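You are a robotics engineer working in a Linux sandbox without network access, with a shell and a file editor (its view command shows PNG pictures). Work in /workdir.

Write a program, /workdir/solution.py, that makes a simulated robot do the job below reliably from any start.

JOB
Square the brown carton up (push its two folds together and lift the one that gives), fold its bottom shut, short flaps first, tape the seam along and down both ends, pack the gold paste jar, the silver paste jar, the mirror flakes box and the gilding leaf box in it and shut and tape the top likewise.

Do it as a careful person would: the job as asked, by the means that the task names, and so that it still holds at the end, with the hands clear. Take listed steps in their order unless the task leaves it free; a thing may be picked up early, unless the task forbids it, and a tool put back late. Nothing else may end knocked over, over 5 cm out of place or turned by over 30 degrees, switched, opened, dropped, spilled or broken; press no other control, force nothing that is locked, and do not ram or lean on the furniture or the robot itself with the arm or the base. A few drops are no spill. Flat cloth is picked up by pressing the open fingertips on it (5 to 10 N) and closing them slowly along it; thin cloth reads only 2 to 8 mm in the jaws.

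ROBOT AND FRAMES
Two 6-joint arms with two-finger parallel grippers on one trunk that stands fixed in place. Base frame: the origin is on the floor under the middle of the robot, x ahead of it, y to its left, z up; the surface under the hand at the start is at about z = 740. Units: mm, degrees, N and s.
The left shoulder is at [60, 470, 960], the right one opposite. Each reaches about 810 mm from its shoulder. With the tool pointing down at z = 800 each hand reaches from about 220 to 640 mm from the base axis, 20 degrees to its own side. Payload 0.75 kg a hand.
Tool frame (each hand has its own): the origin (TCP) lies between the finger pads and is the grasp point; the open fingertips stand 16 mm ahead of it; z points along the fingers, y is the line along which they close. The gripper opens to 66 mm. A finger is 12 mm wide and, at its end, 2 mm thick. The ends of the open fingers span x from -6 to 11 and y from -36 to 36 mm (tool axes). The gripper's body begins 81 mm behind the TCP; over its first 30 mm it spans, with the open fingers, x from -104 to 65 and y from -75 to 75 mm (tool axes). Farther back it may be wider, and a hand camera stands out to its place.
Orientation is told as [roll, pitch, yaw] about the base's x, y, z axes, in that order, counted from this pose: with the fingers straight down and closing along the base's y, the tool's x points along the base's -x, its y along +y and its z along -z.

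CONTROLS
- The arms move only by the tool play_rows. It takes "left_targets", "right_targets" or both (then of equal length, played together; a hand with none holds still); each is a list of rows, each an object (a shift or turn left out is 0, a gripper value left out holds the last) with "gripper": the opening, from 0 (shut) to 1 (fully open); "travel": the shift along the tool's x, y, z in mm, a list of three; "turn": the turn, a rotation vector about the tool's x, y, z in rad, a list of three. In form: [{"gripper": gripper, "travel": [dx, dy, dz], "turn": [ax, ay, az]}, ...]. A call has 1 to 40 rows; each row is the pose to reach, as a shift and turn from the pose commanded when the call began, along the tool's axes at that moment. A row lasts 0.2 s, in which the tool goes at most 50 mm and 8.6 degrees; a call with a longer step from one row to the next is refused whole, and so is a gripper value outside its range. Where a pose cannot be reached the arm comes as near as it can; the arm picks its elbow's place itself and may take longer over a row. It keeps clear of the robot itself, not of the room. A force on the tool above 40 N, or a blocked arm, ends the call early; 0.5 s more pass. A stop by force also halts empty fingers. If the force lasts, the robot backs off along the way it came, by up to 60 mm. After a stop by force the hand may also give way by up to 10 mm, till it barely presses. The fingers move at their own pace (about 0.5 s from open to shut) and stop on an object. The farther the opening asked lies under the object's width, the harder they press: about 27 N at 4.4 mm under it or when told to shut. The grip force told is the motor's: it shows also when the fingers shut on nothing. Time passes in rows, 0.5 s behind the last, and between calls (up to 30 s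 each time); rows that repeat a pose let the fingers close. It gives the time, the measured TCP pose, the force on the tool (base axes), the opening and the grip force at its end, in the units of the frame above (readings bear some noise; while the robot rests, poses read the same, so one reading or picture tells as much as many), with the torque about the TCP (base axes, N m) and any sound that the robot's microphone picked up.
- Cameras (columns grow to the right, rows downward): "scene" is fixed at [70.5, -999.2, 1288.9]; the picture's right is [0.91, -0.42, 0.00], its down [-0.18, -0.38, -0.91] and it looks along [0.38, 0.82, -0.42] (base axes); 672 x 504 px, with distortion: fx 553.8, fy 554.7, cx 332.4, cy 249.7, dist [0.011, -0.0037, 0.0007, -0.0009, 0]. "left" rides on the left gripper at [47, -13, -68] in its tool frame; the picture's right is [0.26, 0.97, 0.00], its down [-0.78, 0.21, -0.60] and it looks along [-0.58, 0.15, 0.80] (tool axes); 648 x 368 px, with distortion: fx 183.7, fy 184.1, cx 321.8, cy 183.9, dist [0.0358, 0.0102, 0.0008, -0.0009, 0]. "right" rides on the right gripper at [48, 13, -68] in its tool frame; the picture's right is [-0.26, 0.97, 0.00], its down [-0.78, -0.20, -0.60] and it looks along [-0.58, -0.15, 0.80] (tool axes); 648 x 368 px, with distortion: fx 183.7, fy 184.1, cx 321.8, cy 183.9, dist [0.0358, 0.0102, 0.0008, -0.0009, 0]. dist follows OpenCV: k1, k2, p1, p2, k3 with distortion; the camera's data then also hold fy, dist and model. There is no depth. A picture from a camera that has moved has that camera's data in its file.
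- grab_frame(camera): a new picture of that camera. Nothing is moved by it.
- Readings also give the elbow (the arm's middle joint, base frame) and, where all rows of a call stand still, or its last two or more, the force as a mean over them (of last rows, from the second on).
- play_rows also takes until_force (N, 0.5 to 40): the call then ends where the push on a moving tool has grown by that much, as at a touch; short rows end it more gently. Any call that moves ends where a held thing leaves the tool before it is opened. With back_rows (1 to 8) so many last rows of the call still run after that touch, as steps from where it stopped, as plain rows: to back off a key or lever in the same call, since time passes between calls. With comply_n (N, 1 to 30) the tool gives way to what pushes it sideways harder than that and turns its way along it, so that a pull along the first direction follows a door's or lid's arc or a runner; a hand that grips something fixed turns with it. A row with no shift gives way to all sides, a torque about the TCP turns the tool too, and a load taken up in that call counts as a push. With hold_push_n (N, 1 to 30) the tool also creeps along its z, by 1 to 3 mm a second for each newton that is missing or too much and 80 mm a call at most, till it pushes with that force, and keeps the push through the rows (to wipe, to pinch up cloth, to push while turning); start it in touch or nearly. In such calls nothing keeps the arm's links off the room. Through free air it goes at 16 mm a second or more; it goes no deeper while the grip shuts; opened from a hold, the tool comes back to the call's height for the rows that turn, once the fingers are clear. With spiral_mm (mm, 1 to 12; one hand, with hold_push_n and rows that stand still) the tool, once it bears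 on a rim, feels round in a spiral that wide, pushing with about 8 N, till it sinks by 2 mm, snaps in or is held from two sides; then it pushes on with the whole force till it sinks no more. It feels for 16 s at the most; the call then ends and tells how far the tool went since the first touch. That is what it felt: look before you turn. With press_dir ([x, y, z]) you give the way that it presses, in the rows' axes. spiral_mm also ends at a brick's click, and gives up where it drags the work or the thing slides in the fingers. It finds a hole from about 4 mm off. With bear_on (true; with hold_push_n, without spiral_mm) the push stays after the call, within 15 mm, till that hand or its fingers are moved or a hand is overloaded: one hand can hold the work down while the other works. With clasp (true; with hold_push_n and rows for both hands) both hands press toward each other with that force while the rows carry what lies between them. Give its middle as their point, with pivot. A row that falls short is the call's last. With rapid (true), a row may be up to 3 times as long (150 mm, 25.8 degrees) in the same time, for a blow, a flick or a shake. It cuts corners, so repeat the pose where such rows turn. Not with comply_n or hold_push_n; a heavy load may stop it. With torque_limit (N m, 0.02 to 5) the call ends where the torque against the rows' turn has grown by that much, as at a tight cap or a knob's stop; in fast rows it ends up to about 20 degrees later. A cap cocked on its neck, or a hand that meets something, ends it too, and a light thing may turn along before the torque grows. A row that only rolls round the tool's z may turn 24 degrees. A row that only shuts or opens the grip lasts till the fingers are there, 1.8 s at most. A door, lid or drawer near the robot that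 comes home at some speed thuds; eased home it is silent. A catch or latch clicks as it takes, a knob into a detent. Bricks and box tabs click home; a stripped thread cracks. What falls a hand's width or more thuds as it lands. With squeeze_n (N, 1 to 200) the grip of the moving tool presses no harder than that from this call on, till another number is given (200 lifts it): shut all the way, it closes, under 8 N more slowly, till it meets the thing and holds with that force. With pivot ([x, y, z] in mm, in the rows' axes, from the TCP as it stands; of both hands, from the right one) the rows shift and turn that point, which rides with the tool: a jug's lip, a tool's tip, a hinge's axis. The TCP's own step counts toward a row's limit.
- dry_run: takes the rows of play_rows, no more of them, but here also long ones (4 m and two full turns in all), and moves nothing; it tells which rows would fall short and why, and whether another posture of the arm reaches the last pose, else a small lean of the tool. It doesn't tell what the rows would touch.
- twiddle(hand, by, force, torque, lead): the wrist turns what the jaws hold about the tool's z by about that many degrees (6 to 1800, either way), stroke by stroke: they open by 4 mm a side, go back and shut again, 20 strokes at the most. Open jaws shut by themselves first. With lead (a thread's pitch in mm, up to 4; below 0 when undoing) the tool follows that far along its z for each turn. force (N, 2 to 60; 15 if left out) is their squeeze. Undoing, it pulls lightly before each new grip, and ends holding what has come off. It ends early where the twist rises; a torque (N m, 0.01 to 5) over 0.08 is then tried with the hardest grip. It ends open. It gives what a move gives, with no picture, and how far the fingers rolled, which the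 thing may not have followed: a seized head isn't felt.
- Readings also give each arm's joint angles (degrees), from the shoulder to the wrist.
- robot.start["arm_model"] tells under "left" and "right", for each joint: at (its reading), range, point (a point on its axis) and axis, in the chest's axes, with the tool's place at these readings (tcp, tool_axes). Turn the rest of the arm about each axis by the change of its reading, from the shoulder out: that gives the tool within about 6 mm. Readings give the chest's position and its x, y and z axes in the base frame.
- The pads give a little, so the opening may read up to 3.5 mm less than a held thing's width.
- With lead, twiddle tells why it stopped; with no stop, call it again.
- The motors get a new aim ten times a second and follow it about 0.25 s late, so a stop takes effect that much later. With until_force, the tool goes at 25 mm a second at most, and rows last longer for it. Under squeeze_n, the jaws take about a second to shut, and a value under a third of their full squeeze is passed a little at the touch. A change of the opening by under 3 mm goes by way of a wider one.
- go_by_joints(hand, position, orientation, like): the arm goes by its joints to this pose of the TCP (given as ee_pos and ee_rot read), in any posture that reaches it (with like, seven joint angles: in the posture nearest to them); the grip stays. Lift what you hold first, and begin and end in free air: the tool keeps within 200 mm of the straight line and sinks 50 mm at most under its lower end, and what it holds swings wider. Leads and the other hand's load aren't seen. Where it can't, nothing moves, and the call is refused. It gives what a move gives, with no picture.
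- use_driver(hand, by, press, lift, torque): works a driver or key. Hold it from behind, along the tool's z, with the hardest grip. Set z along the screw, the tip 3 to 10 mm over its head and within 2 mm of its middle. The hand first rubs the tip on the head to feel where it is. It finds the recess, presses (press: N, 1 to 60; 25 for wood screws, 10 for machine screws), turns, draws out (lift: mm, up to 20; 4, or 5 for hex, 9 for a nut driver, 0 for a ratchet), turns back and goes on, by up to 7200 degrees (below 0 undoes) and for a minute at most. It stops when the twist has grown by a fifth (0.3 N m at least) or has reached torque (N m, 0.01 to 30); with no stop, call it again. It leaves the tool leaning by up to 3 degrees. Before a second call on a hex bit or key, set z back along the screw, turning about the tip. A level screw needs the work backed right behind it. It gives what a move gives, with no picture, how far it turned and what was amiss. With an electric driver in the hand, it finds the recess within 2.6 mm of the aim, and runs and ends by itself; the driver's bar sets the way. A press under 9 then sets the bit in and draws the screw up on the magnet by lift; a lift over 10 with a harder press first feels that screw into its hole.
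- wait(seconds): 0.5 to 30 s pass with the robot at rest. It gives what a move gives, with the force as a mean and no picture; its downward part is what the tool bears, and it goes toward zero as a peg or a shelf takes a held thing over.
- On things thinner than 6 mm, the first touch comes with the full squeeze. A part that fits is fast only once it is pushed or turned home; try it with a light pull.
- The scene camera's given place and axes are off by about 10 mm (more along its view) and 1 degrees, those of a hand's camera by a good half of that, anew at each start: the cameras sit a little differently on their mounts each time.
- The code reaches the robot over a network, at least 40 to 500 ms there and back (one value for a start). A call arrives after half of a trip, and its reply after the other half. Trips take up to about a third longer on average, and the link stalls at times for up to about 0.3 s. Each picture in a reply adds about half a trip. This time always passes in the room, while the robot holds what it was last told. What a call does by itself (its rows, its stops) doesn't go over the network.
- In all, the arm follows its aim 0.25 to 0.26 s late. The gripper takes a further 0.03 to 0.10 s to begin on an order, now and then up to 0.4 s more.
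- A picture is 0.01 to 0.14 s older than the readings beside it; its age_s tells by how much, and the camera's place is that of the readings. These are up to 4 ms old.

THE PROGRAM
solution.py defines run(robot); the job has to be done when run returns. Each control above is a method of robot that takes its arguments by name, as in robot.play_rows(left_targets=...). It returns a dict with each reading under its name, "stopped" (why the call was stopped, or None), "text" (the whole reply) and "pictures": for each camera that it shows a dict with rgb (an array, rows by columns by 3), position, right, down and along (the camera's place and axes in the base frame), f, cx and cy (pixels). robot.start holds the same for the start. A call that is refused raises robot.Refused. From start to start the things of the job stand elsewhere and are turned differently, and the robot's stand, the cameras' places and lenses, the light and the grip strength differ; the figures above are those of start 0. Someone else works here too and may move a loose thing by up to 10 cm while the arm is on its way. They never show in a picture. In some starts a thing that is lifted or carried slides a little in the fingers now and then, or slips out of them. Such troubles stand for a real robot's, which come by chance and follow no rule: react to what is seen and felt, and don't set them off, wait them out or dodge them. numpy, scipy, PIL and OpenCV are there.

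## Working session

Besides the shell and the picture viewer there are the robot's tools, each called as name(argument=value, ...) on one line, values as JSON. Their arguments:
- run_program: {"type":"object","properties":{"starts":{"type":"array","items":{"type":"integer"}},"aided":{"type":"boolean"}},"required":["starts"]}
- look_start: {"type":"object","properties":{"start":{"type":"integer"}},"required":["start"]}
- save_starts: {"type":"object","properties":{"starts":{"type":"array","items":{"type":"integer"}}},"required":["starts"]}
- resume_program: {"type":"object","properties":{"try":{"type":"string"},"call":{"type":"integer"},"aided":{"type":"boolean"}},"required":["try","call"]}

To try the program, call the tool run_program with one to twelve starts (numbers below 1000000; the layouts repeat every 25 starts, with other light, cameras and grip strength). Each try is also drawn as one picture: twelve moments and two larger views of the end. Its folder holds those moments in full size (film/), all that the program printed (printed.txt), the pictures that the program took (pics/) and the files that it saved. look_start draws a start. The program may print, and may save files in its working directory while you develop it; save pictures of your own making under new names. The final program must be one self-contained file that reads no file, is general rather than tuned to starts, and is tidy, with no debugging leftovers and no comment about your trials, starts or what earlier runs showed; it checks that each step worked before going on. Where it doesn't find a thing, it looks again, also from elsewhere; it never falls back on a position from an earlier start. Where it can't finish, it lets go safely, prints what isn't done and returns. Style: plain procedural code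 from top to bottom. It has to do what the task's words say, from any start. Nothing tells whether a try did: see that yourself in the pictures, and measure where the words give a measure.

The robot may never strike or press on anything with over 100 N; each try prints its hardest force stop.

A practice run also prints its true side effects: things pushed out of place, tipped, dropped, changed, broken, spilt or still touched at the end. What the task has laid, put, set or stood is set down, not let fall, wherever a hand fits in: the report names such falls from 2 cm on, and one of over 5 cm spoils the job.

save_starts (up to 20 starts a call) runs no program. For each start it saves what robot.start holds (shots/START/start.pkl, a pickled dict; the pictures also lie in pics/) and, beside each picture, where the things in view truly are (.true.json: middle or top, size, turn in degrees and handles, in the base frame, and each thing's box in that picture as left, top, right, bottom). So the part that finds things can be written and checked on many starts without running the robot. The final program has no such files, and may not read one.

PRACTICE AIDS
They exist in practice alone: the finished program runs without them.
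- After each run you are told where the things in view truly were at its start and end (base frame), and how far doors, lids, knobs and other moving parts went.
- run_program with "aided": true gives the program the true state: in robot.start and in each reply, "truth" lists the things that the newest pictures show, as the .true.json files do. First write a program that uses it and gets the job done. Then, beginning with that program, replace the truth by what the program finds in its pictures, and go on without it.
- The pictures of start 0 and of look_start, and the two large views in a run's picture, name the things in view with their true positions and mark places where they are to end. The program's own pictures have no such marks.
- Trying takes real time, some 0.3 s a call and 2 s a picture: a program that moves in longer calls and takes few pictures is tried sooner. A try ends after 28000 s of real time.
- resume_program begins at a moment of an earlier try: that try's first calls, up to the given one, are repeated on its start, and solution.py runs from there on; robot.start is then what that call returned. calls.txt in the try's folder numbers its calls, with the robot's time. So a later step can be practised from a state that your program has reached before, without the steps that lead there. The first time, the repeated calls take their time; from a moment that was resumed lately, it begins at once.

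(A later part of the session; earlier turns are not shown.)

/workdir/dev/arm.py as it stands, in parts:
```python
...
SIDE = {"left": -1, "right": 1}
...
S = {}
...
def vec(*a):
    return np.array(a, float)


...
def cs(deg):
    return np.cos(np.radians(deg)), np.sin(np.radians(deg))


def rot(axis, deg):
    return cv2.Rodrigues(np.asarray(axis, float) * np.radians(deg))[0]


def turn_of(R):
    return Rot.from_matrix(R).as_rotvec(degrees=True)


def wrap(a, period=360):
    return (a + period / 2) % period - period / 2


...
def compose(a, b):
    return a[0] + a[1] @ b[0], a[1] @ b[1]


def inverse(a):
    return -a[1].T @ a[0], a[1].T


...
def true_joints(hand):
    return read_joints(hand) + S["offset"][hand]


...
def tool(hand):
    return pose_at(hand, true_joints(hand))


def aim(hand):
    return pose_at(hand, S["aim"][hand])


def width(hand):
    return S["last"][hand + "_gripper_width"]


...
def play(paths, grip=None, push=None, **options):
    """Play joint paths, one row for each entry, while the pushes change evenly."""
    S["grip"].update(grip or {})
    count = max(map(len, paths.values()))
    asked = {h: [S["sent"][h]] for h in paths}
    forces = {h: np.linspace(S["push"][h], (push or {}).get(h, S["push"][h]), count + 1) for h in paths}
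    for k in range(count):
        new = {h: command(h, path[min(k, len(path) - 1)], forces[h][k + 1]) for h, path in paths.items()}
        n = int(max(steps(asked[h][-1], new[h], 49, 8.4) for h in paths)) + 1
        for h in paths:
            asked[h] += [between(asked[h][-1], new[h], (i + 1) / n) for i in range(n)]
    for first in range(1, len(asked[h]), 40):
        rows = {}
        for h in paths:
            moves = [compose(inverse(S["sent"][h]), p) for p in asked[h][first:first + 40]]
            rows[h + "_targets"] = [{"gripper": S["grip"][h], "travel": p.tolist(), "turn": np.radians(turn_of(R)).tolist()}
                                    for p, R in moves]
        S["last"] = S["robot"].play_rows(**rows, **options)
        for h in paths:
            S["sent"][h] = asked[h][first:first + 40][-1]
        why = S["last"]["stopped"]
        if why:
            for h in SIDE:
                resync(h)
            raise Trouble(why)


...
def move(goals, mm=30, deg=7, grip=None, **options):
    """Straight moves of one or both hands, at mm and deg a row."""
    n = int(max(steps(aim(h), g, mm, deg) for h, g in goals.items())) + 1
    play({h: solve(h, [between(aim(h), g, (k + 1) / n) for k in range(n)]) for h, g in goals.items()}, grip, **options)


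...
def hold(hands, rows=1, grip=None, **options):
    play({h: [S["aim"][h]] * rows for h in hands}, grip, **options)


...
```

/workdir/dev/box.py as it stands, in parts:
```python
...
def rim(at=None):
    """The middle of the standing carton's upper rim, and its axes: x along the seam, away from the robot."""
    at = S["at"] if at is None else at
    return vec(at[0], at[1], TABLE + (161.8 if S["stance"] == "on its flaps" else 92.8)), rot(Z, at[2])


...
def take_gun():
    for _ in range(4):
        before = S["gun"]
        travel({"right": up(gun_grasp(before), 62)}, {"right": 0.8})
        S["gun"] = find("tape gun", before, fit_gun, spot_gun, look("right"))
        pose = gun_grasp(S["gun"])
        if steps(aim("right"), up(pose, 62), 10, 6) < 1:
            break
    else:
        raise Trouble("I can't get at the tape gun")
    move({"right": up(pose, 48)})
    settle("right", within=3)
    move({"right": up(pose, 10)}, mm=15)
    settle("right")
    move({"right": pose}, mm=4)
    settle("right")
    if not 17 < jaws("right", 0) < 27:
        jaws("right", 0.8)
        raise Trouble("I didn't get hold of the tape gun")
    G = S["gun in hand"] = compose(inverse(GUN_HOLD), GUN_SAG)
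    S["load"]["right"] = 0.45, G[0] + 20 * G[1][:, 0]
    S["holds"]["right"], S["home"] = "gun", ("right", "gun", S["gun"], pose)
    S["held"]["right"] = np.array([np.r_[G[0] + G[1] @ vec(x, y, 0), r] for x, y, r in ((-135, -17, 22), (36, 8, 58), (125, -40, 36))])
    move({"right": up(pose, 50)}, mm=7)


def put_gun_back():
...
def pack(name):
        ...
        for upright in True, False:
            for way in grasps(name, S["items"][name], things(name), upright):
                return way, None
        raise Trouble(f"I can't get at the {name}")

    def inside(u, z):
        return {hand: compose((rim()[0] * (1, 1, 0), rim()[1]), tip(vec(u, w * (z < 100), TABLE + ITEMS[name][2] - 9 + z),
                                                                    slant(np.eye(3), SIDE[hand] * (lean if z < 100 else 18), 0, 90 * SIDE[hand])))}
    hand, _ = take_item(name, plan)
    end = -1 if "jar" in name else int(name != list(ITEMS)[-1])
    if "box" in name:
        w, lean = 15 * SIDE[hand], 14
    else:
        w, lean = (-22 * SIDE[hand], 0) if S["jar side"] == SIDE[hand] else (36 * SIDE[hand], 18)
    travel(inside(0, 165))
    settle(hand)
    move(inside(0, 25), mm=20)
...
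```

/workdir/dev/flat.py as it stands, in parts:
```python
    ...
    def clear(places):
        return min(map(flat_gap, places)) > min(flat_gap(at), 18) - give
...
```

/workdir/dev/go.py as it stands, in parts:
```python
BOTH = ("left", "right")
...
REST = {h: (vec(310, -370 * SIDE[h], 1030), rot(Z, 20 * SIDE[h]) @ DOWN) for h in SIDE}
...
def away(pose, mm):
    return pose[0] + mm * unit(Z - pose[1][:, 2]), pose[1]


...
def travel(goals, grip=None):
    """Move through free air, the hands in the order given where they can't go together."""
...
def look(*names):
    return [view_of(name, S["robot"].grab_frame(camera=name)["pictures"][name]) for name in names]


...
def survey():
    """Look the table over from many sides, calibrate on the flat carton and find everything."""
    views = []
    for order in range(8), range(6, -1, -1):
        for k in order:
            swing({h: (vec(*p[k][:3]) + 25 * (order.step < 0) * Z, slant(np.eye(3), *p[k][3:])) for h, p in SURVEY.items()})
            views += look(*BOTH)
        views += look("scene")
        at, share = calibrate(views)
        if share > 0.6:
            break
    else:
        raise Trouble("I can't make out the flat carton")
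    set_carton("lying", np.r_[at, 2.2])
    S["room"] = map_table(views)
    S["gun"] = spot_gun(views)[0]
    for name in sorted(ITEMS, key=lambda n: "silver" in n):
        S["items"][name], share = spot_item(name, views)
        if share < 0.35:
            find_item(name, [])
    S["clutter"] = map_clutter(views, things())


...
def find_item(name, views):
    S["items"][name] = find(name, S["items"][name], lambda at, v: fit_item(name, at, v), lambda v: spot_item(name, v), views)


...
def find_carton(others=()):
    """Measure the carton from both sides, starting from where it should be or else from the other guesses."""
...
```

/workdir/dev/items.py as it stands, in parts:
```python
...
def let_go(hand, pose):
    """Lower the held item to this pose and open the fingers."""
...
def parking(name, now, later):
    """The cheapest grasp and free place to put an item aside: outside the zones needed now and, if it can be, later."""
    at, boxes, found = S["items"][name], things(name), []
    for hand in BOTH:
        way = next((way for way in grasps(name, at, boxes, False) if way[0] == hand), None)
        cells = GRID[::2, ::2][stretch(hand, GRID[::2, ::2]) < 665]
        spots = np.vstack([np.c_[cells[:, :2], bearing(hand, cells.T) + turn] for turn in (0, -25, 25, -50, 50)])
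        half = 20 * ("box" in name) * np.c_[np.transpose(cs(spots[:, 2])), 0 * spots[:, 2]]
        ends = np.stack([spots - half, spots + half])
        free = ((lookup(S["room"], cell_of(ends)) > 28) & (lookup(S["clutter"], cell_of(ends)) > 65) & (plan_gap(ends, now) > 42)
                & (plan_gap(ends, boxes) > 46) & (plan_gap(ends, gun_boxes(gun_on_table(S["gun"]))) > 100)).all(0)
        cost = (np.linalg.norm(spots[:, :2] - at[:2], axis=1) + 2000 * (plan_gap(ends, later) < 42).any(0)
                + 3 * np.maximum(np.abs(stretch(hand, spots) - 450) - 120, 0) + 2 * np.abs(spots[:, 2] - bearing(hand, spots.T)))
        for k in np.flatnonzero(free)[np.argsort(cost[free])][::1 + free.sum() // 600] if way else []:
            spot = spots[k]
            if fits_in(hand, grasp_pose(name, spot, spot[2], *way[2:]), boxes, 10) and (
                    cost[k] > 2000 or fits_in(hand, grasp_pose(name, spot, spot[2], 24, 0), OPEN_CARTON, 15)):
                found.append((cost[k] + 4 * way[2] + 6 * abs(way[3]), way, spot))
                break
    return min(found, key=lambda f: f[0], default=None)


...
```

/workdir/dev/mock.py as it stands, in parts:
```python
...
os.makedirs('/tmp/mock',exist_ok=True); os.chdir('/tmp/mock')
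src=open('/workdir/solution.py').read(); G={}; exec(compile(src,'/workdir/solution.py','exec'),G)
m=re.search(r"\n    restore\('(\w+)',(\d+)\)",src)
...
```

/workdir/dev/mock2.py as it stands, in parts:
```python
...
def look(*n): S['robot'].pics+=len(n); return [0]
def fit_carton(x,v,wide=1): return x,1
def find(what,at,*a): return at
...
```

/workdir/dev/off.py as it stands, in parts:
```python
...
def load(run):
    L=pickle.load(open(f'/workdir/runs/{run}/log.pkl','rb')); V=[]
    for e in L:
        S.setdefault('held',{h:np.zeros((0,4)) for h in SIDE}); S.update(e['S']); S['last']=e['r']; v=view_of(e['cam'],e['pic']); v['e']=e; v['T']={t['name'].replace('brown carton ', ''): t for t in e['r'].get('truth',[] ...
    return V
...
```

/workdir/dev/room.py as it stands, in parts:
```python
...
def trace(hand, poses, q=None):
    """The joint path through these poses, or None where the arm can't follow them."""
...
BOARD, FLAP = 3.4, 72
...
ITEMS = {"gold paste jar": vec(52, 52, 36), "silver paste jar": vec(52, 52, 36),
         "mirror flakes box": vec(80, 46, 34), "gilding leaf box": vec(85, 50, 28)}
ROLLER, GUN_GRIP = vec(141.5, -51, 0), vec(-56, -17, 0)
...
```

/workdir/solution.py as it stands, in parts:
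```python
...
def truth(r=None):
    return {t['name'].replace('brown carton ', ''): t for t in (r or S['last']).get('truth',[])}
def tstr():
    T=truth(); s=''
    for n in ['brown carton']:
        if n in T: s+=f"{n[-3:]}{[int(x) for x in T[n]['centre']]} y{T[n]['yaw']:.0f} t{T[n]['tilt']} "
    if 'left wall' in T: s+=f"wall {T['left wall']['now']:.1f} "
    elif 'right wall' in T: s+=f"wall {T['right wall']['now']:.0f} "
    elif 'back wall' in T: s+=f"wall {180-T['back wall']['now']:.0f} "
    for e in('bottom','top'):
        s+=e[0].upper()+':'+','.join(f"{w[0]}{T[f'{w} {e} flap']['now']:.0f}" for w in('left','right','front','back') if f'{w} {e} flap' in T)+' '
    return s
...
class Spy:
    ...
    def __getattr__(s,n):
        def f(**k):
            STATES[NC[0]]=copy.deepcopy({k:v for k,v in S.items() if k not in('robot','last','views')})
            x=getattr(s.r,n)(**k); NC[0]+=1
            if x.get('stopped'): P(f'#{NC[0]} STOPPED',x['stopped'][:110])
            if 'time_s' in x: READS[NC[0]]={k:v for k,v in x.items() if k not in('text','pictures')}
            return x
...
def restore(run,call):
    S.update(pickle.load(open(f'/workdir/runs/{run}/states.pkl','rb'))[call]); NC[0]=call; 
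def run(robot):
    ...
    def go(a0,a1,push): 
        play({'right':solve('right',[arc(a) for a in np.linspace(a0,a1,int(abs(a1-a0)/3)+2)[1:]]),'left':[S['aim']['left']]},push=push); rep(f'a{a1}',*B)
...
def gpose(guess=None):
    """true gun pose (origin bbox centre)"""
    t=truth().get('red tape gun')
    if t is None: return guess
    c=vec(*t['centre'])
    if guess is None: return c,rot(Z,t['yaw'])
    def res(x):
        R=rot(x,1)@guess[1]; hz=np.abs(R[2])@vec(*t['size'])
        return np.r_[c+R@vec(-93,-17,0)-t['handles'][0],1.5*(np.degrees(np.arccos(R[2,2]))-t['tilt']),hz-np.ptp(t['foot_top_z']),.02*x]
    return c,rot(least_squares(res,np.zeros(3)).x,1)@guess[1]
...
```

```bash
cd /workdir/dev; python3 - <<'E'
s=open('items.py').read()
s=s.replace('''        for k in np.flatnonzero(free)[np.argsort(cost[free])][::1 + free.sum() // 600] if way else []:
''','''        order = np.flatnonzero(free & bool(way))[np.argsort(cost[free & bool(way)])]
        for k in np.r_[order[:300], order[300::20]]:
''')
open('items.py','w').write(s)
E
python3 mock2.py 8 18 | sed 's/stand[4-8] [^;]*;//g'
cat > main.py <<'E'


def get_clear():
    """After a mishap: stop pushing, lift the hands and put back what they hold."""
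    for hand in BOTH:
        reach = [mm for mm in (70, 35, 10) if trace(hand, [away(aim(hand), mm)], S["aim"][hand])]
        with suppress(Trouble):
            move({hand: away(aim(hand), max(reach, default=0))}, mm=10, push={hand: 0 * Z})
    for hand in BOTH:
        if S["holds"][hand] == "gun":
            put_gun_back()
        elif S["holds"][hand]:
            _, name, at, pose = S["home"]
            if width(hand) > 25:
                travel({hand: away(pose, 70)})
                let_go(hand, pose)
                move({hand: away(pose, 65)})
            S["items"][name], S["holds"][hand], S["held"][hand] = at, None, np.zeros((0, 4))


def attempt(step):
    for k in range(3):
        try:
            if k:
                get_clear()
                if "stance" in S:
                    find_carton()
            return step()
        except (Trouble, S["robot"].Refused) as trouble:
            why = trouble
    return str(why)


def run(robot):
    begin(robot)
    for hand in BOTH:
        resync(hand)
    for k, (_, step) in enumerate(STEPS):
        why = attempt(step)
        if why:
            print(f"Stopped: {why}. Not done: {', '.join(name for name, _ in STEPS[k:])}.")
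            with suppress(Trouble, robot.Refused):
                get_clear()
            break
    with suppress(Trouble, robot.Refused):
        travel(REST, {hand: 1 for hand in BOTH})
E
sed -i '1i from contextlib import suppress' arm.py
cat > dbg2.py <<'E'


import pickle, time, sys, traceback, copy
np.set_printoptions(precision=1, suppress=True, linewidth=250)
OUT=open('out.txt','w'); TR=open('trace.txt','w'); NC=[0]; STATES={}; TRUE={}; FITS=open('fits.pkl','wb'); SRC=open(sys._getframe().f_code.co_filename if MOCK else '/workdir/solution.py').read().split('\n') if 0 else None
I=lambda v:'['+' '.join('%d'%round(x) for x in v)+']'
def P(*a): print(*a,file=OUT,flush=True); print('>>',*a,file=TR,flush=True)
def state(): return copy.deepcopy({k:v for k,v in S.items() if k not in('robot','last')})
def where(): return '>'.join(f'{f.name}:{f.lineno}' for f in traceback.extract_stack() if f.name in TOP)
TOP='survey take_item put_aside slide_flat raise_fold stand_up shut_flaps crease_short fold_long take_gun put_gun_back tape_seam turn_over splay pack get_clear find_carton find bring_back lay_tape'.split()
def gauge(p,yaw=0):
    g=S.get('gauge',(0*Z,np.eye(3))); return np.r_[g[0]+g[1]@vec(*p),yaw+turn_of(g[1])[2]]
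def cpose(T):
    a=None
    for n,f in(('left wall',0),('right wall',0),('back wall',1)):
        if n in T: a=180-T[n]['now'] if f else T[n]['now']
    if a is None: return
    c,s=cs(a); A=[];B=[]
    mid={'left':vec(-100-1.7*s,0,1.7*c),'right':vec(100+1.7*s,0,-1.7*c),'front':vec(-70*c,0,-70*s-1.7),'back':vec(70*c,0,70*s+1.7)}
    for w,m in mid.items():
        n='brown carton' if w=='front' else w+' wall'
        if n in T: A.append(m);B.append(T[n]['centre'])
        for e,k in(('top',1),('bottom',-1)):
            n=f'{w} {e} flap'
            if n in T: A.append(m+Y*k*(45.5 if w in('front','back') else 41.6)); B.append(T[n]['pivot'])
    if len(A)<4: return
    A=np.array(A);B=np.array(B); R=Rot.align_vectors(B-B.mean(0),A-A.mean(0))[0].as_matrix()
    return B.mean(0)-R@A.mean(0),R,a
def ctrue():
    c=cpose(TRUE)
    if not c: return np.zeros(6)
    p,R,a=c; lie=abs(R[2,2])>.7
    g=gauge(p-lie*70*cs(a)[0]*R[:,0],np.degrees(np.arctan2(R[1,0],R[0,0])))
    return vec(g[0],g[1],g[3] if lie else wrap(g[3],180),a if lie or R[2,1]>0 else 180-a,p[2]-740,np.degrees(np.arccos(min(1,abs(R[2,2 if lie else 1])))))
def tstr():
    T=TRUE; s='C'+I(ctrue())
    for e in('bottom','top'): s+=' '+e[0].upper()+':'+','.join(f"{T[f'{w} {e} flap']['now']:.0f}" if f'{w} {e} flap' in T else '' for w in('left','right','front','back'))
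    return s
def true_at(n):
    t=TRUE.get(n); return gauge(t['centre'],t['yaw'])[[0,1,3]] if t else np.full(3,9999)
def gstr():
    t=TRUE.get('red tape gun')
    if t is None: return ''
    G0=compose(tool('right'),S['gun in hand']); c=gauge(t['centre'])[:3]; hd=gauge(t['handles'][0])[:3]
    def res(x):
        R=rot(x,1)@G0[1]; hz=np.abs(R[2])@vec(*t['size'])
        return np.r_[c+R@vec(-93,-17,0)-hd,1.5*(np.degrees(np.arccos(R[2,2]))-t['tilt']),hz-np.ptp(t['foot_top_z']),.02*x]
    G=c,rot(least_squares(res,np.zeros(3)).x,1)@G0[1]; d=compose(inverse(G0),G); o,F=rim()
    return f" gun{I(d[0]+d[1]@GUN_GRIP-GUN_GRIP)}{I(turn_of(d[1]))} roller{I((G[0]+G[1]@ROLLER-o-BOARD*Z)@F)}"
def istr():
    o,F=rim(ctrue()); return ' '.join(f"{n[:3]}{I((gauge(TRUE[n]['centre'])[:3]-o)@F)}t{TRUE[n]['tilt']}" for n in ITEMS if n in TRUE and n not in S['items'])
class Spy:
    def __init__(s,r): s.r=r; s.start=r.start; s.Refused=r.Refused
    def __getattr__(s,n):
        def f(**k):
            x=getattr(s.r,n)(**k); NC[0]+=1
            if n!='grab_frame': TRUE.clear()
            TRUE.update({t['name'].replace('brown carton ', ''): t for t in x.get('truth',[])})
            if x.get('stopped'): P(f'#{NC[0]} STOPPED',where(),x['stopped'][:160])
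            if x.get('heard') and x['heard'] not in('rip',): P(f'#{NC[0]} heard',where(),x['heard'])
            if n=='grab_frame': cv2.imwrite(f"s{NC[0]:03d}_{k['camera']}.jpg",x['pictures'][k['camera']]['rgb'][...,::-1])
            elif len(S['aim'])==2:
                S['last']=x; t=f"#{NC[0]} {x['time_s']:.0f}s {where()} "
                for h in SIDE:
                    if h+'_targets' in k or n=='wait': t+=f"{h[0].upper()}{I(tool(h)[0])}e{I(tool(h)[0]-aim(h)[0])}F{I(x[h+'_contact_force'])}w{width(h):.0f} "
                    if np.abs(true_joints(h)-S['aim'][h]).max()>12: P(f'#{NC[0]} JOINTS',where(),h,I(true_joints(h)),I(S['aim'][h]))
                print(t+tstr()+(gstr() if S['holds']['right']=='gun' else '')+' '+(istr() if 'pack' in t or 'take_item' in t or 'aside' in t else ''),x.get('heard') or '',file=TR,flush=True)
            return x
        return f
def spy(name,after):
    f=globals()[name]
    def g(*a,**k):
        r=f(*a,**k); after(r,*a,**k); return r
    globals()[name]=g
SAVED={}
def dump(kind,args,views,r,true):
    for v in views:
        if 'id' not in v: v['id']=len(SAVED); SAVED[v['id']]=1; pickle.dump(('view',{k:x for k,x in v.items() if k=='rgb' or not(isinstance(x,np.ndarray) and x.size>999) and k!='balls'}),FITS)
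    st=state()
    for k in('room','clutter'):
        if k in st: st[k]=np.uint8(np.minimum(st[k],255))
    pickle.dump((kind,dict(args=args,views=[v['id'] for v in views],S=st,r=r,true=true,where=where(),n=NC[0],T=dict(TRUE))),FITS); FITS.flush()
def after_cal(r,views):
    t=ctrue(); R=rot(Z,r[0][2]-t[2])
    if t.any(): S['gauge']=(vec(*r[0][:2],0)-R@vec(*t[:2],0),R)
    P('calibrated',r[0]-t[:3],round(r[1],2)); dump('cal',(),views,r,t)
def after_carton(r,x,views,wide=1):
    t=ctrue(); P(f"  #{NC[0]} fit {where()} w{wide} {I(r[0])} sh{r[1]:.2f} err{r[0][:4]-t[:4] if t.any() else ''} {tstr()[tstr().index('B:'):] if len(x)>4 else ''}"); dump('carton',(x,wide),views,r,t)
def after_item(r,name,at,views):
    if 'spot_item' in [f.name for f in traceback.extract_stack()]: return
    e=r[0]-true_at(name); e[2]=wrap(e[2],180)*('box' in name); P(f"  #{NC[0]} {name[:3]} {where()} {I(r[0])} moved{I(r[0]-at)} sh{r[1]:.2f} err{I(e)}"); dump('item',(name,at),views,r,true_at(name))
def after_gun(r,at,views): P(f"  #{NC[0]} gun {I(r[0])} moved{I(r[0]-at)} sh{r[1]:.2f} err{r[0]-true_at('red tape gun')}"); dump('gun',(at,),views,r,true_at('red tape gun'))
spy('calibrate',after_cal); spy('fit_carton',after_carton); spy('fit_item',after_item); spy('fit_gun',after_gun); spy('spot_item',lambda r,n,v:after_item(r,n,r[0],v))
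class Halt(BaseException): pass
def traced(k,name,f):
    def g():
        STATES[NC[0]]=(k,state()); pickle.dump(STATES,open('states.pkl','wb')); P(f"== #{NC[0]} {S['last']['time_s']:.0f}s {name} {tstr()}",istr() if k>7 else '')
        if k>LAST: raise Halt
        try: f()
        except Exception as e:
            P('TROUBLE',repr(e),[(f.name,f.lineno) for f in traceback.extract_tb(e.__traceback__)][1:7])
            if not RETRY: raise Halt
            raise
    return name,g
STEPS=[traced(k,*s) for k,s in enumerate(STEPS)]
run0=run
def run(robot):
    global STEPS,resync,begin
    t=time.time()
    if RESUME:
        k,st=pickle.load(open(f'/workdir/runs/{RESUME[0]}/states.pkl','rb'))[RESUME[1]]; STEPS=STEPS[k:]; NC[0]=RESUME[1]; r0=resync; n=[0]
        def begin(r): S.update(st,robot=r,last=r.start)
        def resync(h):
            n[0]+=1
            if n[0]>2: r0(h)
    try: run0(Spy(robot))
    except Halt: print('halt')
    except Exception: P(traceback.format_exc()); print('EXC')
    P('END',tstr(),istr() if len(S.get('at',()))>4 else '',"real",round(time.time()-t),"calls",NC[0],'sim',S['last']['time_s'])
E
sed -i "s/; SRC=open.*$//" dbg2.py
cat > mk2.sh <<'E'
#!/bin/bash
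# mk2.sh [LAST step] [RETRY] [resume run] [resume call] ; "final" builds the clean file
cd /workdir/dev; cat arm.py cam.py room.py see.py go.py items.py flat.py box.py main.py > ../solution.py
if [ "$1" != final ]; then
echo "LAST=${1:-99}; RETRY=${2:-0}; RESUME=${3:+('$3',$4) or }None" >> ../solution.py; cat dbg2.py >> ../solution.py; fi
mkdir -p /tmp/mock; cd /tmp/mock; python3 -c "exec(open('/workdir/solution.py').read())" && python3 -m pyflakes /workdir/solution.py 2>/dev/null | head; wc -l /workdir/solution.py
E
chmod +x mk2.sh; ./mk2.sh
```

```text
L8 cpu7 sim112 calls55 pics18 [gil r [ 602 -100]>[ 600 -280]]; [gol l [438  64]>[560 110]]; [sil r [329  91]>[ 580 -200]]; [slide [ 411 -160  -91]]; [raise [ 411 -160  -91]]; TROUBLE stand it bottom up: I can't make room on the table [('stand_up', 170), ('make_room', 131)]
L18 cpu9 sim687 calls279 pics88 [sil r [ 471 -103]>[ 650 -260]]; [gol l [350 -65]>[520 110]]; [slide [ 412 -166  -62]]; [raise [ 412 -166  -62]]; arms2 shut_flaps:81; arms4 shut_flaps>fold:37; arms3 tape_seam>travel:191
1751 /workdir/solution.py
```

```bash
cd /workdir/dev; wc -l *.py; cat mk2.sh
```

```text
    36 a1.py
     7 a10.py
    15 a11.py
    11 a12.py
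     9 a13.py
    11 a2.py
    43 a3.py
    41 a4.py
    15 a5.py
    30 a6.py
    24 a7.py
    26 a8.py
    30 a9.py
   284 arm.py
   304 box.py
    46 cam.py
     9 crop.py
   159 dbg.py
   119 dbg2.py
    17 e1.py
    18 e10.py
    15 e11.py
     9 e12.py
     5 e13.py
    22 e14.py
    16 e15.py
    13 e16.py
    21 e17.py
    11 e18.py
     8 e19.py
    33 e2.py
    15 e20.py
    13 e21.py
     5 e22.py
    11 e23.py
     5 e24.py
     8 e25.py
    11 e26.py
    15 e27.py
    20 e28.py
    35 e29.py
    31 e3.py
    54 e30.py
    53 e31.py
    54 e32.py
    10 e33.py
    16 e4.py
    20 e5.py
    15 e6.py
    25 e7.py
    16 e8.py
    22 e9.py
   184 flat.py
   199 go.py
    30 hm.py
   131 items.py
    12 kin.py
    26 lay.py
    92 lib0.py
    46 main.py
    38 mock.py
    64 mock2.py
    15 mont.py
    15 off.py
    22 p1.py
    19 p2.py
    16 p3.py
    48 p4.py
    16 p5.py
     5 rd.py
   129 room.py
   308 see.py
     5 t1.py
    20 t2.py
    10 t3.py
    10 t4.py
    15 t5.py
    15 t6.py
    22 vis0.py
    20 vo.py
  3393 total
#!/bin/bash
# mk2.sh [LAST step] [RETRY] [resume run] [resume call] ; "final" builds the clean file
cd /workdir/dev; cat arm.py cam.py room.py see.py go.py items.py flat.py box.py main.py > ../solution.py
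if [ "$1" != final ]; then
echo "LAST=${1:-99}; RETRY=${2:-0}; RESUME=${3:+('$3',$4) or }None" >> ../solution.py; cat dbg2.py >> ../solution.py; fi
mkdir -p /tmp/mock; cd /tmp/mock; python3 -c "exec(open('/workdir/solution.py').read())" && python3 -m pyflakes /workdir/solution.py 2>/dev/null | head; wc -l /workdir/solution.py
```

```bash
cd /workdir/dev; cat arm.py cam.py room.py
```

```text
from contextlib import suppress
from functools import partial

import cv2
import numpy as np
from scipy.ndimage import correlate1d, gaussian_filter1d
from scipy.optimize import least_squares
from scipy.spatial.transform import Rotation as Rot

X, Y, Z = np.eye(3)
TABLE = 740.0
SIDE = {"left": -1, "right": 1}
DOWN = np.diag([-1.0, 1.0, -1.0])
FLANGE = np.array([[0, 0, 1.0], [0, 1, 0], [-1, 0, 0]])
HAND = 199.744
Q_MIN = np.array([-175, -104, 2, -175, -105, -175.0])
Q_MAX = np.array([175, 70, 178, 175, 126, 175.0])
# How far the servos give, in degrees per N m, and the dead band of their friction.
GIVE = np.array([0.3, 0.185, 0.12, 0.6, 0.3, 0.6])
STICK = np.array([0.13, 0.55, 0.42, 0.1, 0.2, 0.15])
STICK_LOAD = np.array([0, 0.08, 0, 0, 0, 0])

S = {}


class Trouble(Exception):
    pass


def vec(*a):
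    return np.array(a, float)


def unit(v):
    return np.asarray(v, float) / (np.linalg.norm(v, axis=-1, keepdims=True) + 1e-12)


def cs(deg):
    return np.cos(np.radians(deg)), np.sin(np.radians(deg))


def rot(axis, deg):
    return cv2.Rodrigues(np.asarray(axis, float) * np.radians(deg))[0]


def turn_of(R):
    return Rot.from_matrix(R).as_rotvec(degrees=True)


def wrap(a, period=360):
    return (a + period / 2) % period - period / 2


def frame(z, y):
    """Tool axes with the fingers along z and closing as nearly along y as can be."""
    z = unit(z)
    y = unit(y - z * (z @ y))
    return np.column_stack([np.cross(y, z), y, z])


def compose(a, b):
    return a[0] + a[1] @ b[0], a[1] @ b[1]


def inverse(a):
    return -a[1].T @ a[0], a[1].T


def nudge(a, x):
    return a[0] + x[:3], rot(x[3:6], 1) @ a[1]


def between(a, b, t):
    return a[0] + (b[0] - a[0]) * t, a[1] @ rot(turn_of(a[1].T @ b[1]), t)


def shoulder(hand):
    return vec(60, -470 * SIDE[hand], 960)


def chain(hand, q):
    """Tool pose, elbow, wrist and joint axes at the joint angles q."""
    s = SIDE[hand]
    R = rot(Z, s * q[0]) @ rot(Y, q[1])
    elbow = shoulder(hand) + R @ vec(59.55, 0, 300)
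    R = R @ rot(Y, q[2] - 90)
    wrist = elbow + 300 * R[:, 0]
    axes = [s * Z, R[:, 1], R[:, 1], s * R[:, 0]]
    R = R @ rot(X, s * q[3]) @ rot(Y, q[4])
    axes += [R[:, 1], s * R[:, 0]]
    R = R @ rot(X, s * q[5])
    return (wrist + HAND * R[:, 0], R @ FLANGE), elbow, wrist, np.array(axes)


def fk(hand, q):
    return chain(hand, q)[0]


def weight_torque(hand, q):
    (p, R), elbow, wrist, axes = chain(hand, q)
    base = shoulder(hand)
    kg, at = S["load"][hand]
    parts = [(0.79, base + 0.74 * (elbow - base), 2), (0.74, elbow + 0.57 * (wrist - elbow), 3),
             (0.81, p + R @ vec(-20, 0, -110), 6), (kg, p + R @ at, 6)]
    joints = np.array([base, base, elbow, wrist, wrist, wrist])
    torque = np.zeros(6)
    for mass, c, n in parts:
        arm = c - joints[:n]
        torque[:n] += mass * 9.81e-3 * (arm[:, 0] * axes[:n, 1] - arm[:, 1] * axes[:n, 0])
    return torque


def ik(hand, pose, near=None):
    """Joint angles for a tool pose (elbow up), or None where it is out of reach."""
    s = SIDE[hand]
    w = pose[0] - HAND * pose[1][:, 2] - shoulder(hand)
    d, upper = np.linalg.norm(w), np.hypot(59.55, 300)
    if not 20 < d < upper + 300:
        return None
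    waist, rise = np.degrees([np.arctan2(w[1], w[0]), np.arcsin(w[2] / d)])
    q1 = 90 - rise - np.degrees(np.arccos((upper**2 + d * d - 300**2) / (2 * upper * d)) + np.arctan2(59.55, 300))
    dip = np.degrees(np.arccos((300**2 + d * d - upper**2) / (600 * d))) - rise
    M = (rot(Z, waist) @ rot(Y, dip)).T @ pose[1] @ FLANGE.T
    a, b, c = np.degrees([np.arctan2(M[1, 0], -M[2, 0]), np.arccos(np.clip(M[0, 0], -1, 1)), np.arctan2(M[0, 1], M[0, 2])])
    ways = [vec(s * waist, q1, dip - q1 + 90, wrap(s * a + f), k * b, wrap(s * c + f)) for f, k in ((0, 1), (180, -1))]
    return ways[0] if near is None else min(ways, key=lambda q: np.abs(q - near).sum())


def read_pose(hand):
    r = S["last"]
    return vec(*r[hand + "_ee_pos"]), Rot.from_euler("xyz", r[hand + "_ee_rot"], degrees=True).as_matrix() @ DOWN


def read_joints(hand):
    told = np.delete(vec(*S["last"][hand + "_joint angles"]), 2)
    fine = ik(hand, read_pose(hand), told)
    return fine if fine is not None and np.abs(fine - told).max() < 0.5 else told


def true_joints(hand):
    return read_joints(hand) + S["offset"][hand]


def pose_at(hand, q):
    return compose(S["base"][hand], fk(hand, q))


def joints_for(hand, pose, near=None):
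    return ik(hand, compose(inverse(S["base"][hand]), pose), near)


def tool(hand):
    return pose_at(hand, true_joints(hand))


def aim(hand):
    return pose_at(hand, S["aim"][hand])


def width(hand):
    return S["last"][hand + "_gripper_width"]


def resync(hand):
    """After a stop: take the place where the arm stands as its aim, and tell it so."""
    for key in "lean", "trim":
        S[key][hand] = np.zeros(6)
    S["aim"][hand], S["push"][hand] = true_joints(hand), np.zeros(3)
    p, R = S["sent"][hand] = command(hand, S["aim"][hand], S["push"][hand])
    S["last"] = S["robot"].go_by_joints(hand=hand, position=p.tolist(), like=S["last"][hand + "_joint angles"],
                                        orientation=Rot.from_matrix(R @ DOWN).as_euler("xyz", degrees=True).tolist())


def begin(robot):
    S.update(robot=robot, last=robot.start, sent={}, aim={}, lean={}, trim={}, push={}, grip={h: 1.0 for h in SIDE},
             offset={h: np.zeros(6) for h in SIDE}, mount={h: np.zeros(6) for h in ("left", "right", "scene")},
             load={h: (0.0, np.zeros(3)) for h in SIDE}, held={h: np.zeros((0, 4)) for h in SIDE},
             base={h: (np.zeros(3), np.eye(3)) for h in SIDE}, holds={h: None for h in SIDE}, items={}, unsure=False)
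    S["jar side"] = 0


def push_torque(hand, q, force):
    (p, _), elbow, wrist, axes = chain(hand, q)
    return np.cross(axes, p - np.array([shoulder(hand)] * 2 + [elbow] + [wrist] * 3)) @ force / 1000


def command(hand, q, force):
    """The pose to ask for so that the soft, sticky joints come to rest at q and push with this force."""
    S["lean"][hand] = np.clip(S["lean"][hand] + (q - S["aim"][hand]) / 0.12, -1, 1)
    S["aim"][hand], S["push"][hand] = q, force
    torque = push_torque(hand, q, force) - weight_torque(hand, q)
    ahead = S["lean"][hand] * (STICK + STICK_LOAD * np.abs(torque))
    return fk(hand, q - S["offset"][hand] + GIVE * torque + ahead + S["trim"][hand])


def steps(a, b, mm, deg):
    return max(np.linalg.norm(b[0] - a[0]) / mm, np.linalg.norm(turn_of(a[1].T @ b[1])) / deg)


def play(paths, grip=None, push=None, **options):
    """Play joint paths, one row for each entry, while the pushes change evenly."""
    S["grip"].update(grip or {})
    count = max(map(len, paths.values()))
    asked = {h: [S["sent"][h]] for h in paths}
    forces = {h: np.linspace(S["push"][h], (push or {}).get(h, S["push"][h]), count + 1) for h in paths}
    for k in range(count):
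        new = {h: command(h, path[min(k, len(path) - 1)], forces[h][k + 1]) for h, path in paths.items()}
        n = int(max(steps(asked[h][-1], new[h], 49, 8.4) for h in paths)) + 1
        for h in paths:
            asked[h] += [between(asked[h][-1], new[h], (i + 1) / n) for i in range(n)]
    for first in range(1, len(asked[h]), 40):
        rows = {}
        for h in paths:
            moves = [compose(inverse(S["sent"][h]), p) for p in asked[h][first:first + 40]]
            rows[h + "_targets"] = [{"gripper": S["grip"][h], "travel": p.tolist(), "turn": np.radians(turn_of(R)).tolist()}
                                    for p, R in moves]
        S["last"] = S["robot"].play_rows(**rows, **options)
        for h in paths:
            S["sent"][h] = asked[h][first:first + 40][-1]
        why = S["last"]["stopped"]
        if why:
            for h in SIDE:
                resync(h)
            raise Trouble(why)


def solve(hand, poses, q=None):
    q = S["aim"][hand] if q is None else q
    path = []
    for pose in poses:
        q = joints_for(hand, pose, q)
        if q is None or (q < Q_MIN + 2).any() or (q > Q_MAX - 2).any():
            raise Trouble(f"the {hand} hand can't reach {np.round(pose[0])}")
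        path.append(q)
    return path


def move(goals, mm=30, deg=7, grip=None, **options):
    """Straight moves of one or both hands, at mm and deg a row."""
    n = int(max(steps(aim(h), g, mm, deg) for h, g in goals.items())) + 1
    play({h: solve(h, [between(aim(h), g, (k + 1) / n) for k in range(n)]) for h, g in goals.items()}, grip, **options)


def swing_path(hand, goal, q0):
    """Joint path through free air: the wrist turns by its joints while the fingertips keep to a line."""
    q1, p0 = joints_for(hand, goal), pose_at(hand, q0)[0]
    if q1 is None:
        raise Trouble(f"the {hand} hand can't reach {np.round(goal[0])}")
    n = int(max(np.abs(q1 - q0).max() / 7.5, np.linalg.norm(goal[0] - p0) / 42)) + 1
    path = []
    for t in np.arange(1, n + 1) / n:
        q = q0 + (q1 - q0) * t
        low = p0[2] + (goal[0][2] - p0[2]) * t - pose_at(hand, q)[0][2]
        reach = np.linalg.norm((fk(hand, q)[0] - shoulder(hand))[:2])
        q[1] -= np.degrees(max(low, 0) / reach)
        path.append(q)
    return path


def swing(goals, grip=None):
    play({h: swing_path(h, g, S["aim"][h]) for h, g in goals.items()}, grip)


def hold(hands, rows=1, grip=None, **options):
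    play({h: [S["aim"][h]] * rows for h in hands}, grip, **options)


def jaws(hand, opening, **options):
    hold([hand], 2, {hand: opening}, **options)
    return width(hand)


def settle(*hands, within=1.5):
    """In free air: creep on until the hands are where they were sent."""
    for _ in range(3):
        off = [h for h in hands if np.linalg.norm(tool(h)[0] - aim(h)[0]) > within]
        if not off:
            return
        for h in off:
            miss = S["aim"][h] - true_joints(h)
            stuck = miss * S["lean"][h] > 0
            S["trim"][h] = np.clip(np.where(stuck, S["trim"][h] + 0.8 * miss, 0.5 * S["trim"][h] + 0.3 * miss), -1.5, 1.5)
            S["lean"][h] = np.where(np.abs(miss) > 0.08, np.sign(miss), S["lean"][h])
        hold(off)


def told_camera(pic):
    U, _, V = np.linalg.svd(np.column_stack([pic["right"], pic["down"], pic["along"]]))
    return vec(*pic["position"]), U @ V


def view_of(name, pic):
    view = dict(pic, name=name, seat=told_camera(pic), arms={h: (read_joints(h), width(h)) for h in SIDE})
    if name in SIDE:
        view["seat"] = compose(inverse(read_pose(name)), view["seat"])
        view["q"], view["width"] = view["arms"].pop(name)
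    return view


def camera(view):
    name = view["name"]
    seat = nudge(view["seat"], S["mount"][name])
    return compose(pose_at(name, view["q"] + S["offset"][name]), seat) if name in SIDE else seat


def project(view, points, cam=None):
    p, R = cam or camera(view)
    c = (np.asarray(points, float) - p) @ R
    x, y = np.moveaxis(c[..., :2] / np.maximum(c[..., 2:], 1e-3), -1, 0)
    k1, k2, p1, p2 = view["dist"][:4]
    r = np.minimum(x * x + y * y, 9)
    x, y = np.clip(x, -9, 9), np.clip(y, -9, 9)
    d = 1 + k1 * r + k2 * r * r
    return np.stack([view["f"] * (x * d + 2 * p1 * x * y + p2 * (r + 2 * x * x)) + view["cx"],
                     view["fy"] * (y * d + p1 * (r + 2 * y * y) + 2 * p2 * x * y) + view["cy"]], -1)


def rays(view, pixels):
    K = np.array([[view["f"], 0, view["cx"]], [0, view["fy"], view["cy"]], [0, 0, 1]])
    xy = cv2.undistortPointsIter(np.asarray(pixels, float).reshape(-1, 1, 2), K, vec(*view["dist"]), None, None, (3, 30, 1e-5))
    return np.c_[xy[:, 0], np.ones(len(xy))] @ camera(view)[1].T


def on_level(view, pixels, z):
    d, p = rays(view, pixels), camera(view)[0]
    return p + d * ((z - p[2]) / d[:, 2:])


def in_picture(view, pixels, margin=3):
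    return ((pixels > margin) & (pixels < vec(*view["rgb"].shape[1::-1]) - 1 - margin)).all(-1)


def hand_balls(hand, opening):
    """Balls (x, y, z, radius in the tool's frame) that cover the hand; the first twelve are the fingers."""
    fingers = [(x, s * (opening / 2 + y), z, r) for x, y, z, r in ((3.5, 2, 11, 5), (2, 5, -5, 10), (-10, 12, -25, 11), (10, 12, -25, 11),
                                                                  (-16, 16, -48, 14), (16, 16, -48, 14)) for s in (-1, 1)]
    bar = [(x, y, -85, 16) for x in (-10, 10) for y in (-63, -38, -13, 13, 38, 63)]
    return np.array(fingers + bar + [(54, 13 * SIDE[hand], -82, 13), (33, 13 * SIDE[hand], -84, 9), (-92, 0, -113, 30),
                                     (-52, 0, -125, 20), (-8, 0, -120, 34), (0, 0, -155, 38), (0, 0, -200, 36)])


def arm_balls(hand, q, opening):
    pose, elbow, wrist, _ = chain(hand, q)
    balls = np.vstack([hand_balls(hand, opening), S["held"][hand]])
    t = np.arange(1, 7)[:, None] / 6
    points = np.vstack([pose[0] + balls[:, :3] @ pose[1].T, wrist + t * (elbow - wrist), elbow + t[:4] * (shoulder(hand) - elbow)])
    return S["base"][hand][0] + points @ S["base"][hand][1].T, np.r_[balls[:, 3], [36] * 10]


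def box_distance(points, box):
    p, R, half = box
    d = np.abs((points - p) @ R) - half
    return np.linalg.norm(np.maximum(d, 0), axis=-1) + np.minimum(d.max(-1), 0)


def clearance(hand, path, boxes, opening=66, first=0):
    """The least gap between the arm on this path and the boxes, leaving out the first balls."""
    balls = [arm_balls(hand, q, opening) for q in path]
    points = np.array([p[first:] for p, _ in balls])
    return min([(box_distance(points, box) - balls[0][1][first:]).min() for box in boxes] + [999])


def arm_gap(paths, opening=66):
    gaps = []
    for k in range(max(map(len, paths.values()))):
        (a, ra), (b, rb) = [arm_balls(h, paths[h][min(k, len(paths[h]) - 1)], opening) for h in SIDE]
        gaps.append((np.linalg.norm(a[:, None] - b, axis=2) - ra[:, None] - rb).min())
    return min(gaps)


def ease(path):
    """Degrees that a joint path keeps from the joints' ends, the stretched elbow and the straight wrist."""
    q = np.array(path)
    return min((q - Q_MIN).min(), (Q_MAX - q).min(), (q[:, 2].min() - 20) / 2, np.abs(q[:, 4]).min() - 6)


def trace(hand, poses, q=None):
    """The joint path through these poses, or None where the arm can't follow them."""
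    path = []
    for pose in poses:
        q = joints_for(hand, pose, q)
        if q is None or (path and np.abs(q - path[-1]).max() > 25):
            return None
        path.append(q)
    return path


TABLE_TOP = (vec(500, 0, TABLE - 100), np.eye(3), vec(1000, 2000, 100))
STAND = (vec(-120, 0, 733), np.eye(3), vec(300, 2000, 100))
BOARD, FLAP = 3.4, 72
CORNERS = np.array([(x, y, z) for x in (-1, 1) for y in (-1, 1) for z in (-1, 1)])
ITEMS = {"gold paste jar": vec(52, 52, 36), "silver paste jar": vec(52, 52, 36),
         "mirror flakes box": vec(80, 46, 34), "gilding leaf box": vec(85, 50, 28)}
ROLLER, GUN_GRIP = vec(141.5, -51, 0), vec(-56, -17, 0)


def corners(box):
    return box[0] + (CORNERS * box[2]) @ box[1].T


def block(pose, middle, half):
    return pose[0] + pose[1] @ middle, pose[1], vec(*half)


def drum(box):
    ring = [(*cs(a), z) for a in range(0, 360, 15) for z in (-1, 1)]
    return box[0] + (ring * box[2]) @ box[1].T


def panels(C, wall=90, bends=(0,) * 8):
    """The carton's walls and flaps as boxes. C's x runs along the seam and its z toward the end whose flaps are the
    first four bends: the short ones at -x and +x, then the long ones at -y and +y."""
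    c, s = cs(wall)
    walls = [(-100 * X, vec(-s, -c, 0), 70, 41.6), (100 * X, vec(s, c, 0), 70, 41.6),
             (vec(70 * c, -70 * s, 0), -Y, 100, 45.5), (vec(-70 * c, 70 * s, 0), Y, 100, 45.5)]
    boxes = []
    for k, (middle, out, half, high) in enumerate(walls):
        middle, along = middle + out * BOARD / 2, vec(out[1], -out[0], 0)
        boxes.append((middle, np.column_stack([along, out, Z]), vec(half + 1, BOARD / 2, high + 1)))
        for end, bend in (1, bends[k]), (-1, bends[k + 4]):
            R = rot(along, end * bend) @ np.column_stack([along, out, Z])
            boxes.append((middle + end * (high * Z + FLAP / 2 * R[:, 2]), R, vec(half - 3, BOARD / 2, FLAP / 2)))
    return [compose(C, box) + box[2:] for box in boxes]


def lying(x, y, yaw, wall):
    """The carton's pose as it lies on a long wall with its middle at x, y; z is toward the top flaps."""
    c, s = cs(wall)
    return compose((vec(x, y, TABLE), rot(Z, yaw)), (vec(70 * c, 0, BOARD + 70 * s), rot(X, -90)))


def item_box(name, at):
    return vec(at[0], at[1], TABLE + ITEMS[name][2] / 2), rot(Z, at[2]), ITEMS[name] / 2


def item_points(name, at, top_only=False):
    points = (drum if "jar" in name else corners)(item_box(name, at))
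    return points[1::2] if top_only else points


def gun_on_table(at):
    return vec(at[0], at[1], TABLE + 29), rot(Z, at[2])


def gun_boxes(G):
    return [block(G, vec(-88, -17, 0), (65, 11, 17)), block(G, vec(36.5, 8.5, 0), (54, 54, 25)), block(G, vec(110, -40, 0), (44, 24, 29))]


def plan_gap(points, boxes):
    """How far points are from the boxes, seen from above."""
    gaps = [np.full(points.shape[:-1], 999.0)]
    for box in boxes:
        (x, y), size, yaw = cv2.minAreaRect(corners(box)[:, :2].astype(np.float32))
        gaps.append(box_distance(points, (vec(x, y, 0), rot(Z, yaw), vec(*size, 9999) / 2)))
    return np.min(gaps, 0)


def gun_parts(G):
    return [("handle", corners(gun_boxes(G)[0])), ("roll", drum(gun_boxes(G)[1]))]
```

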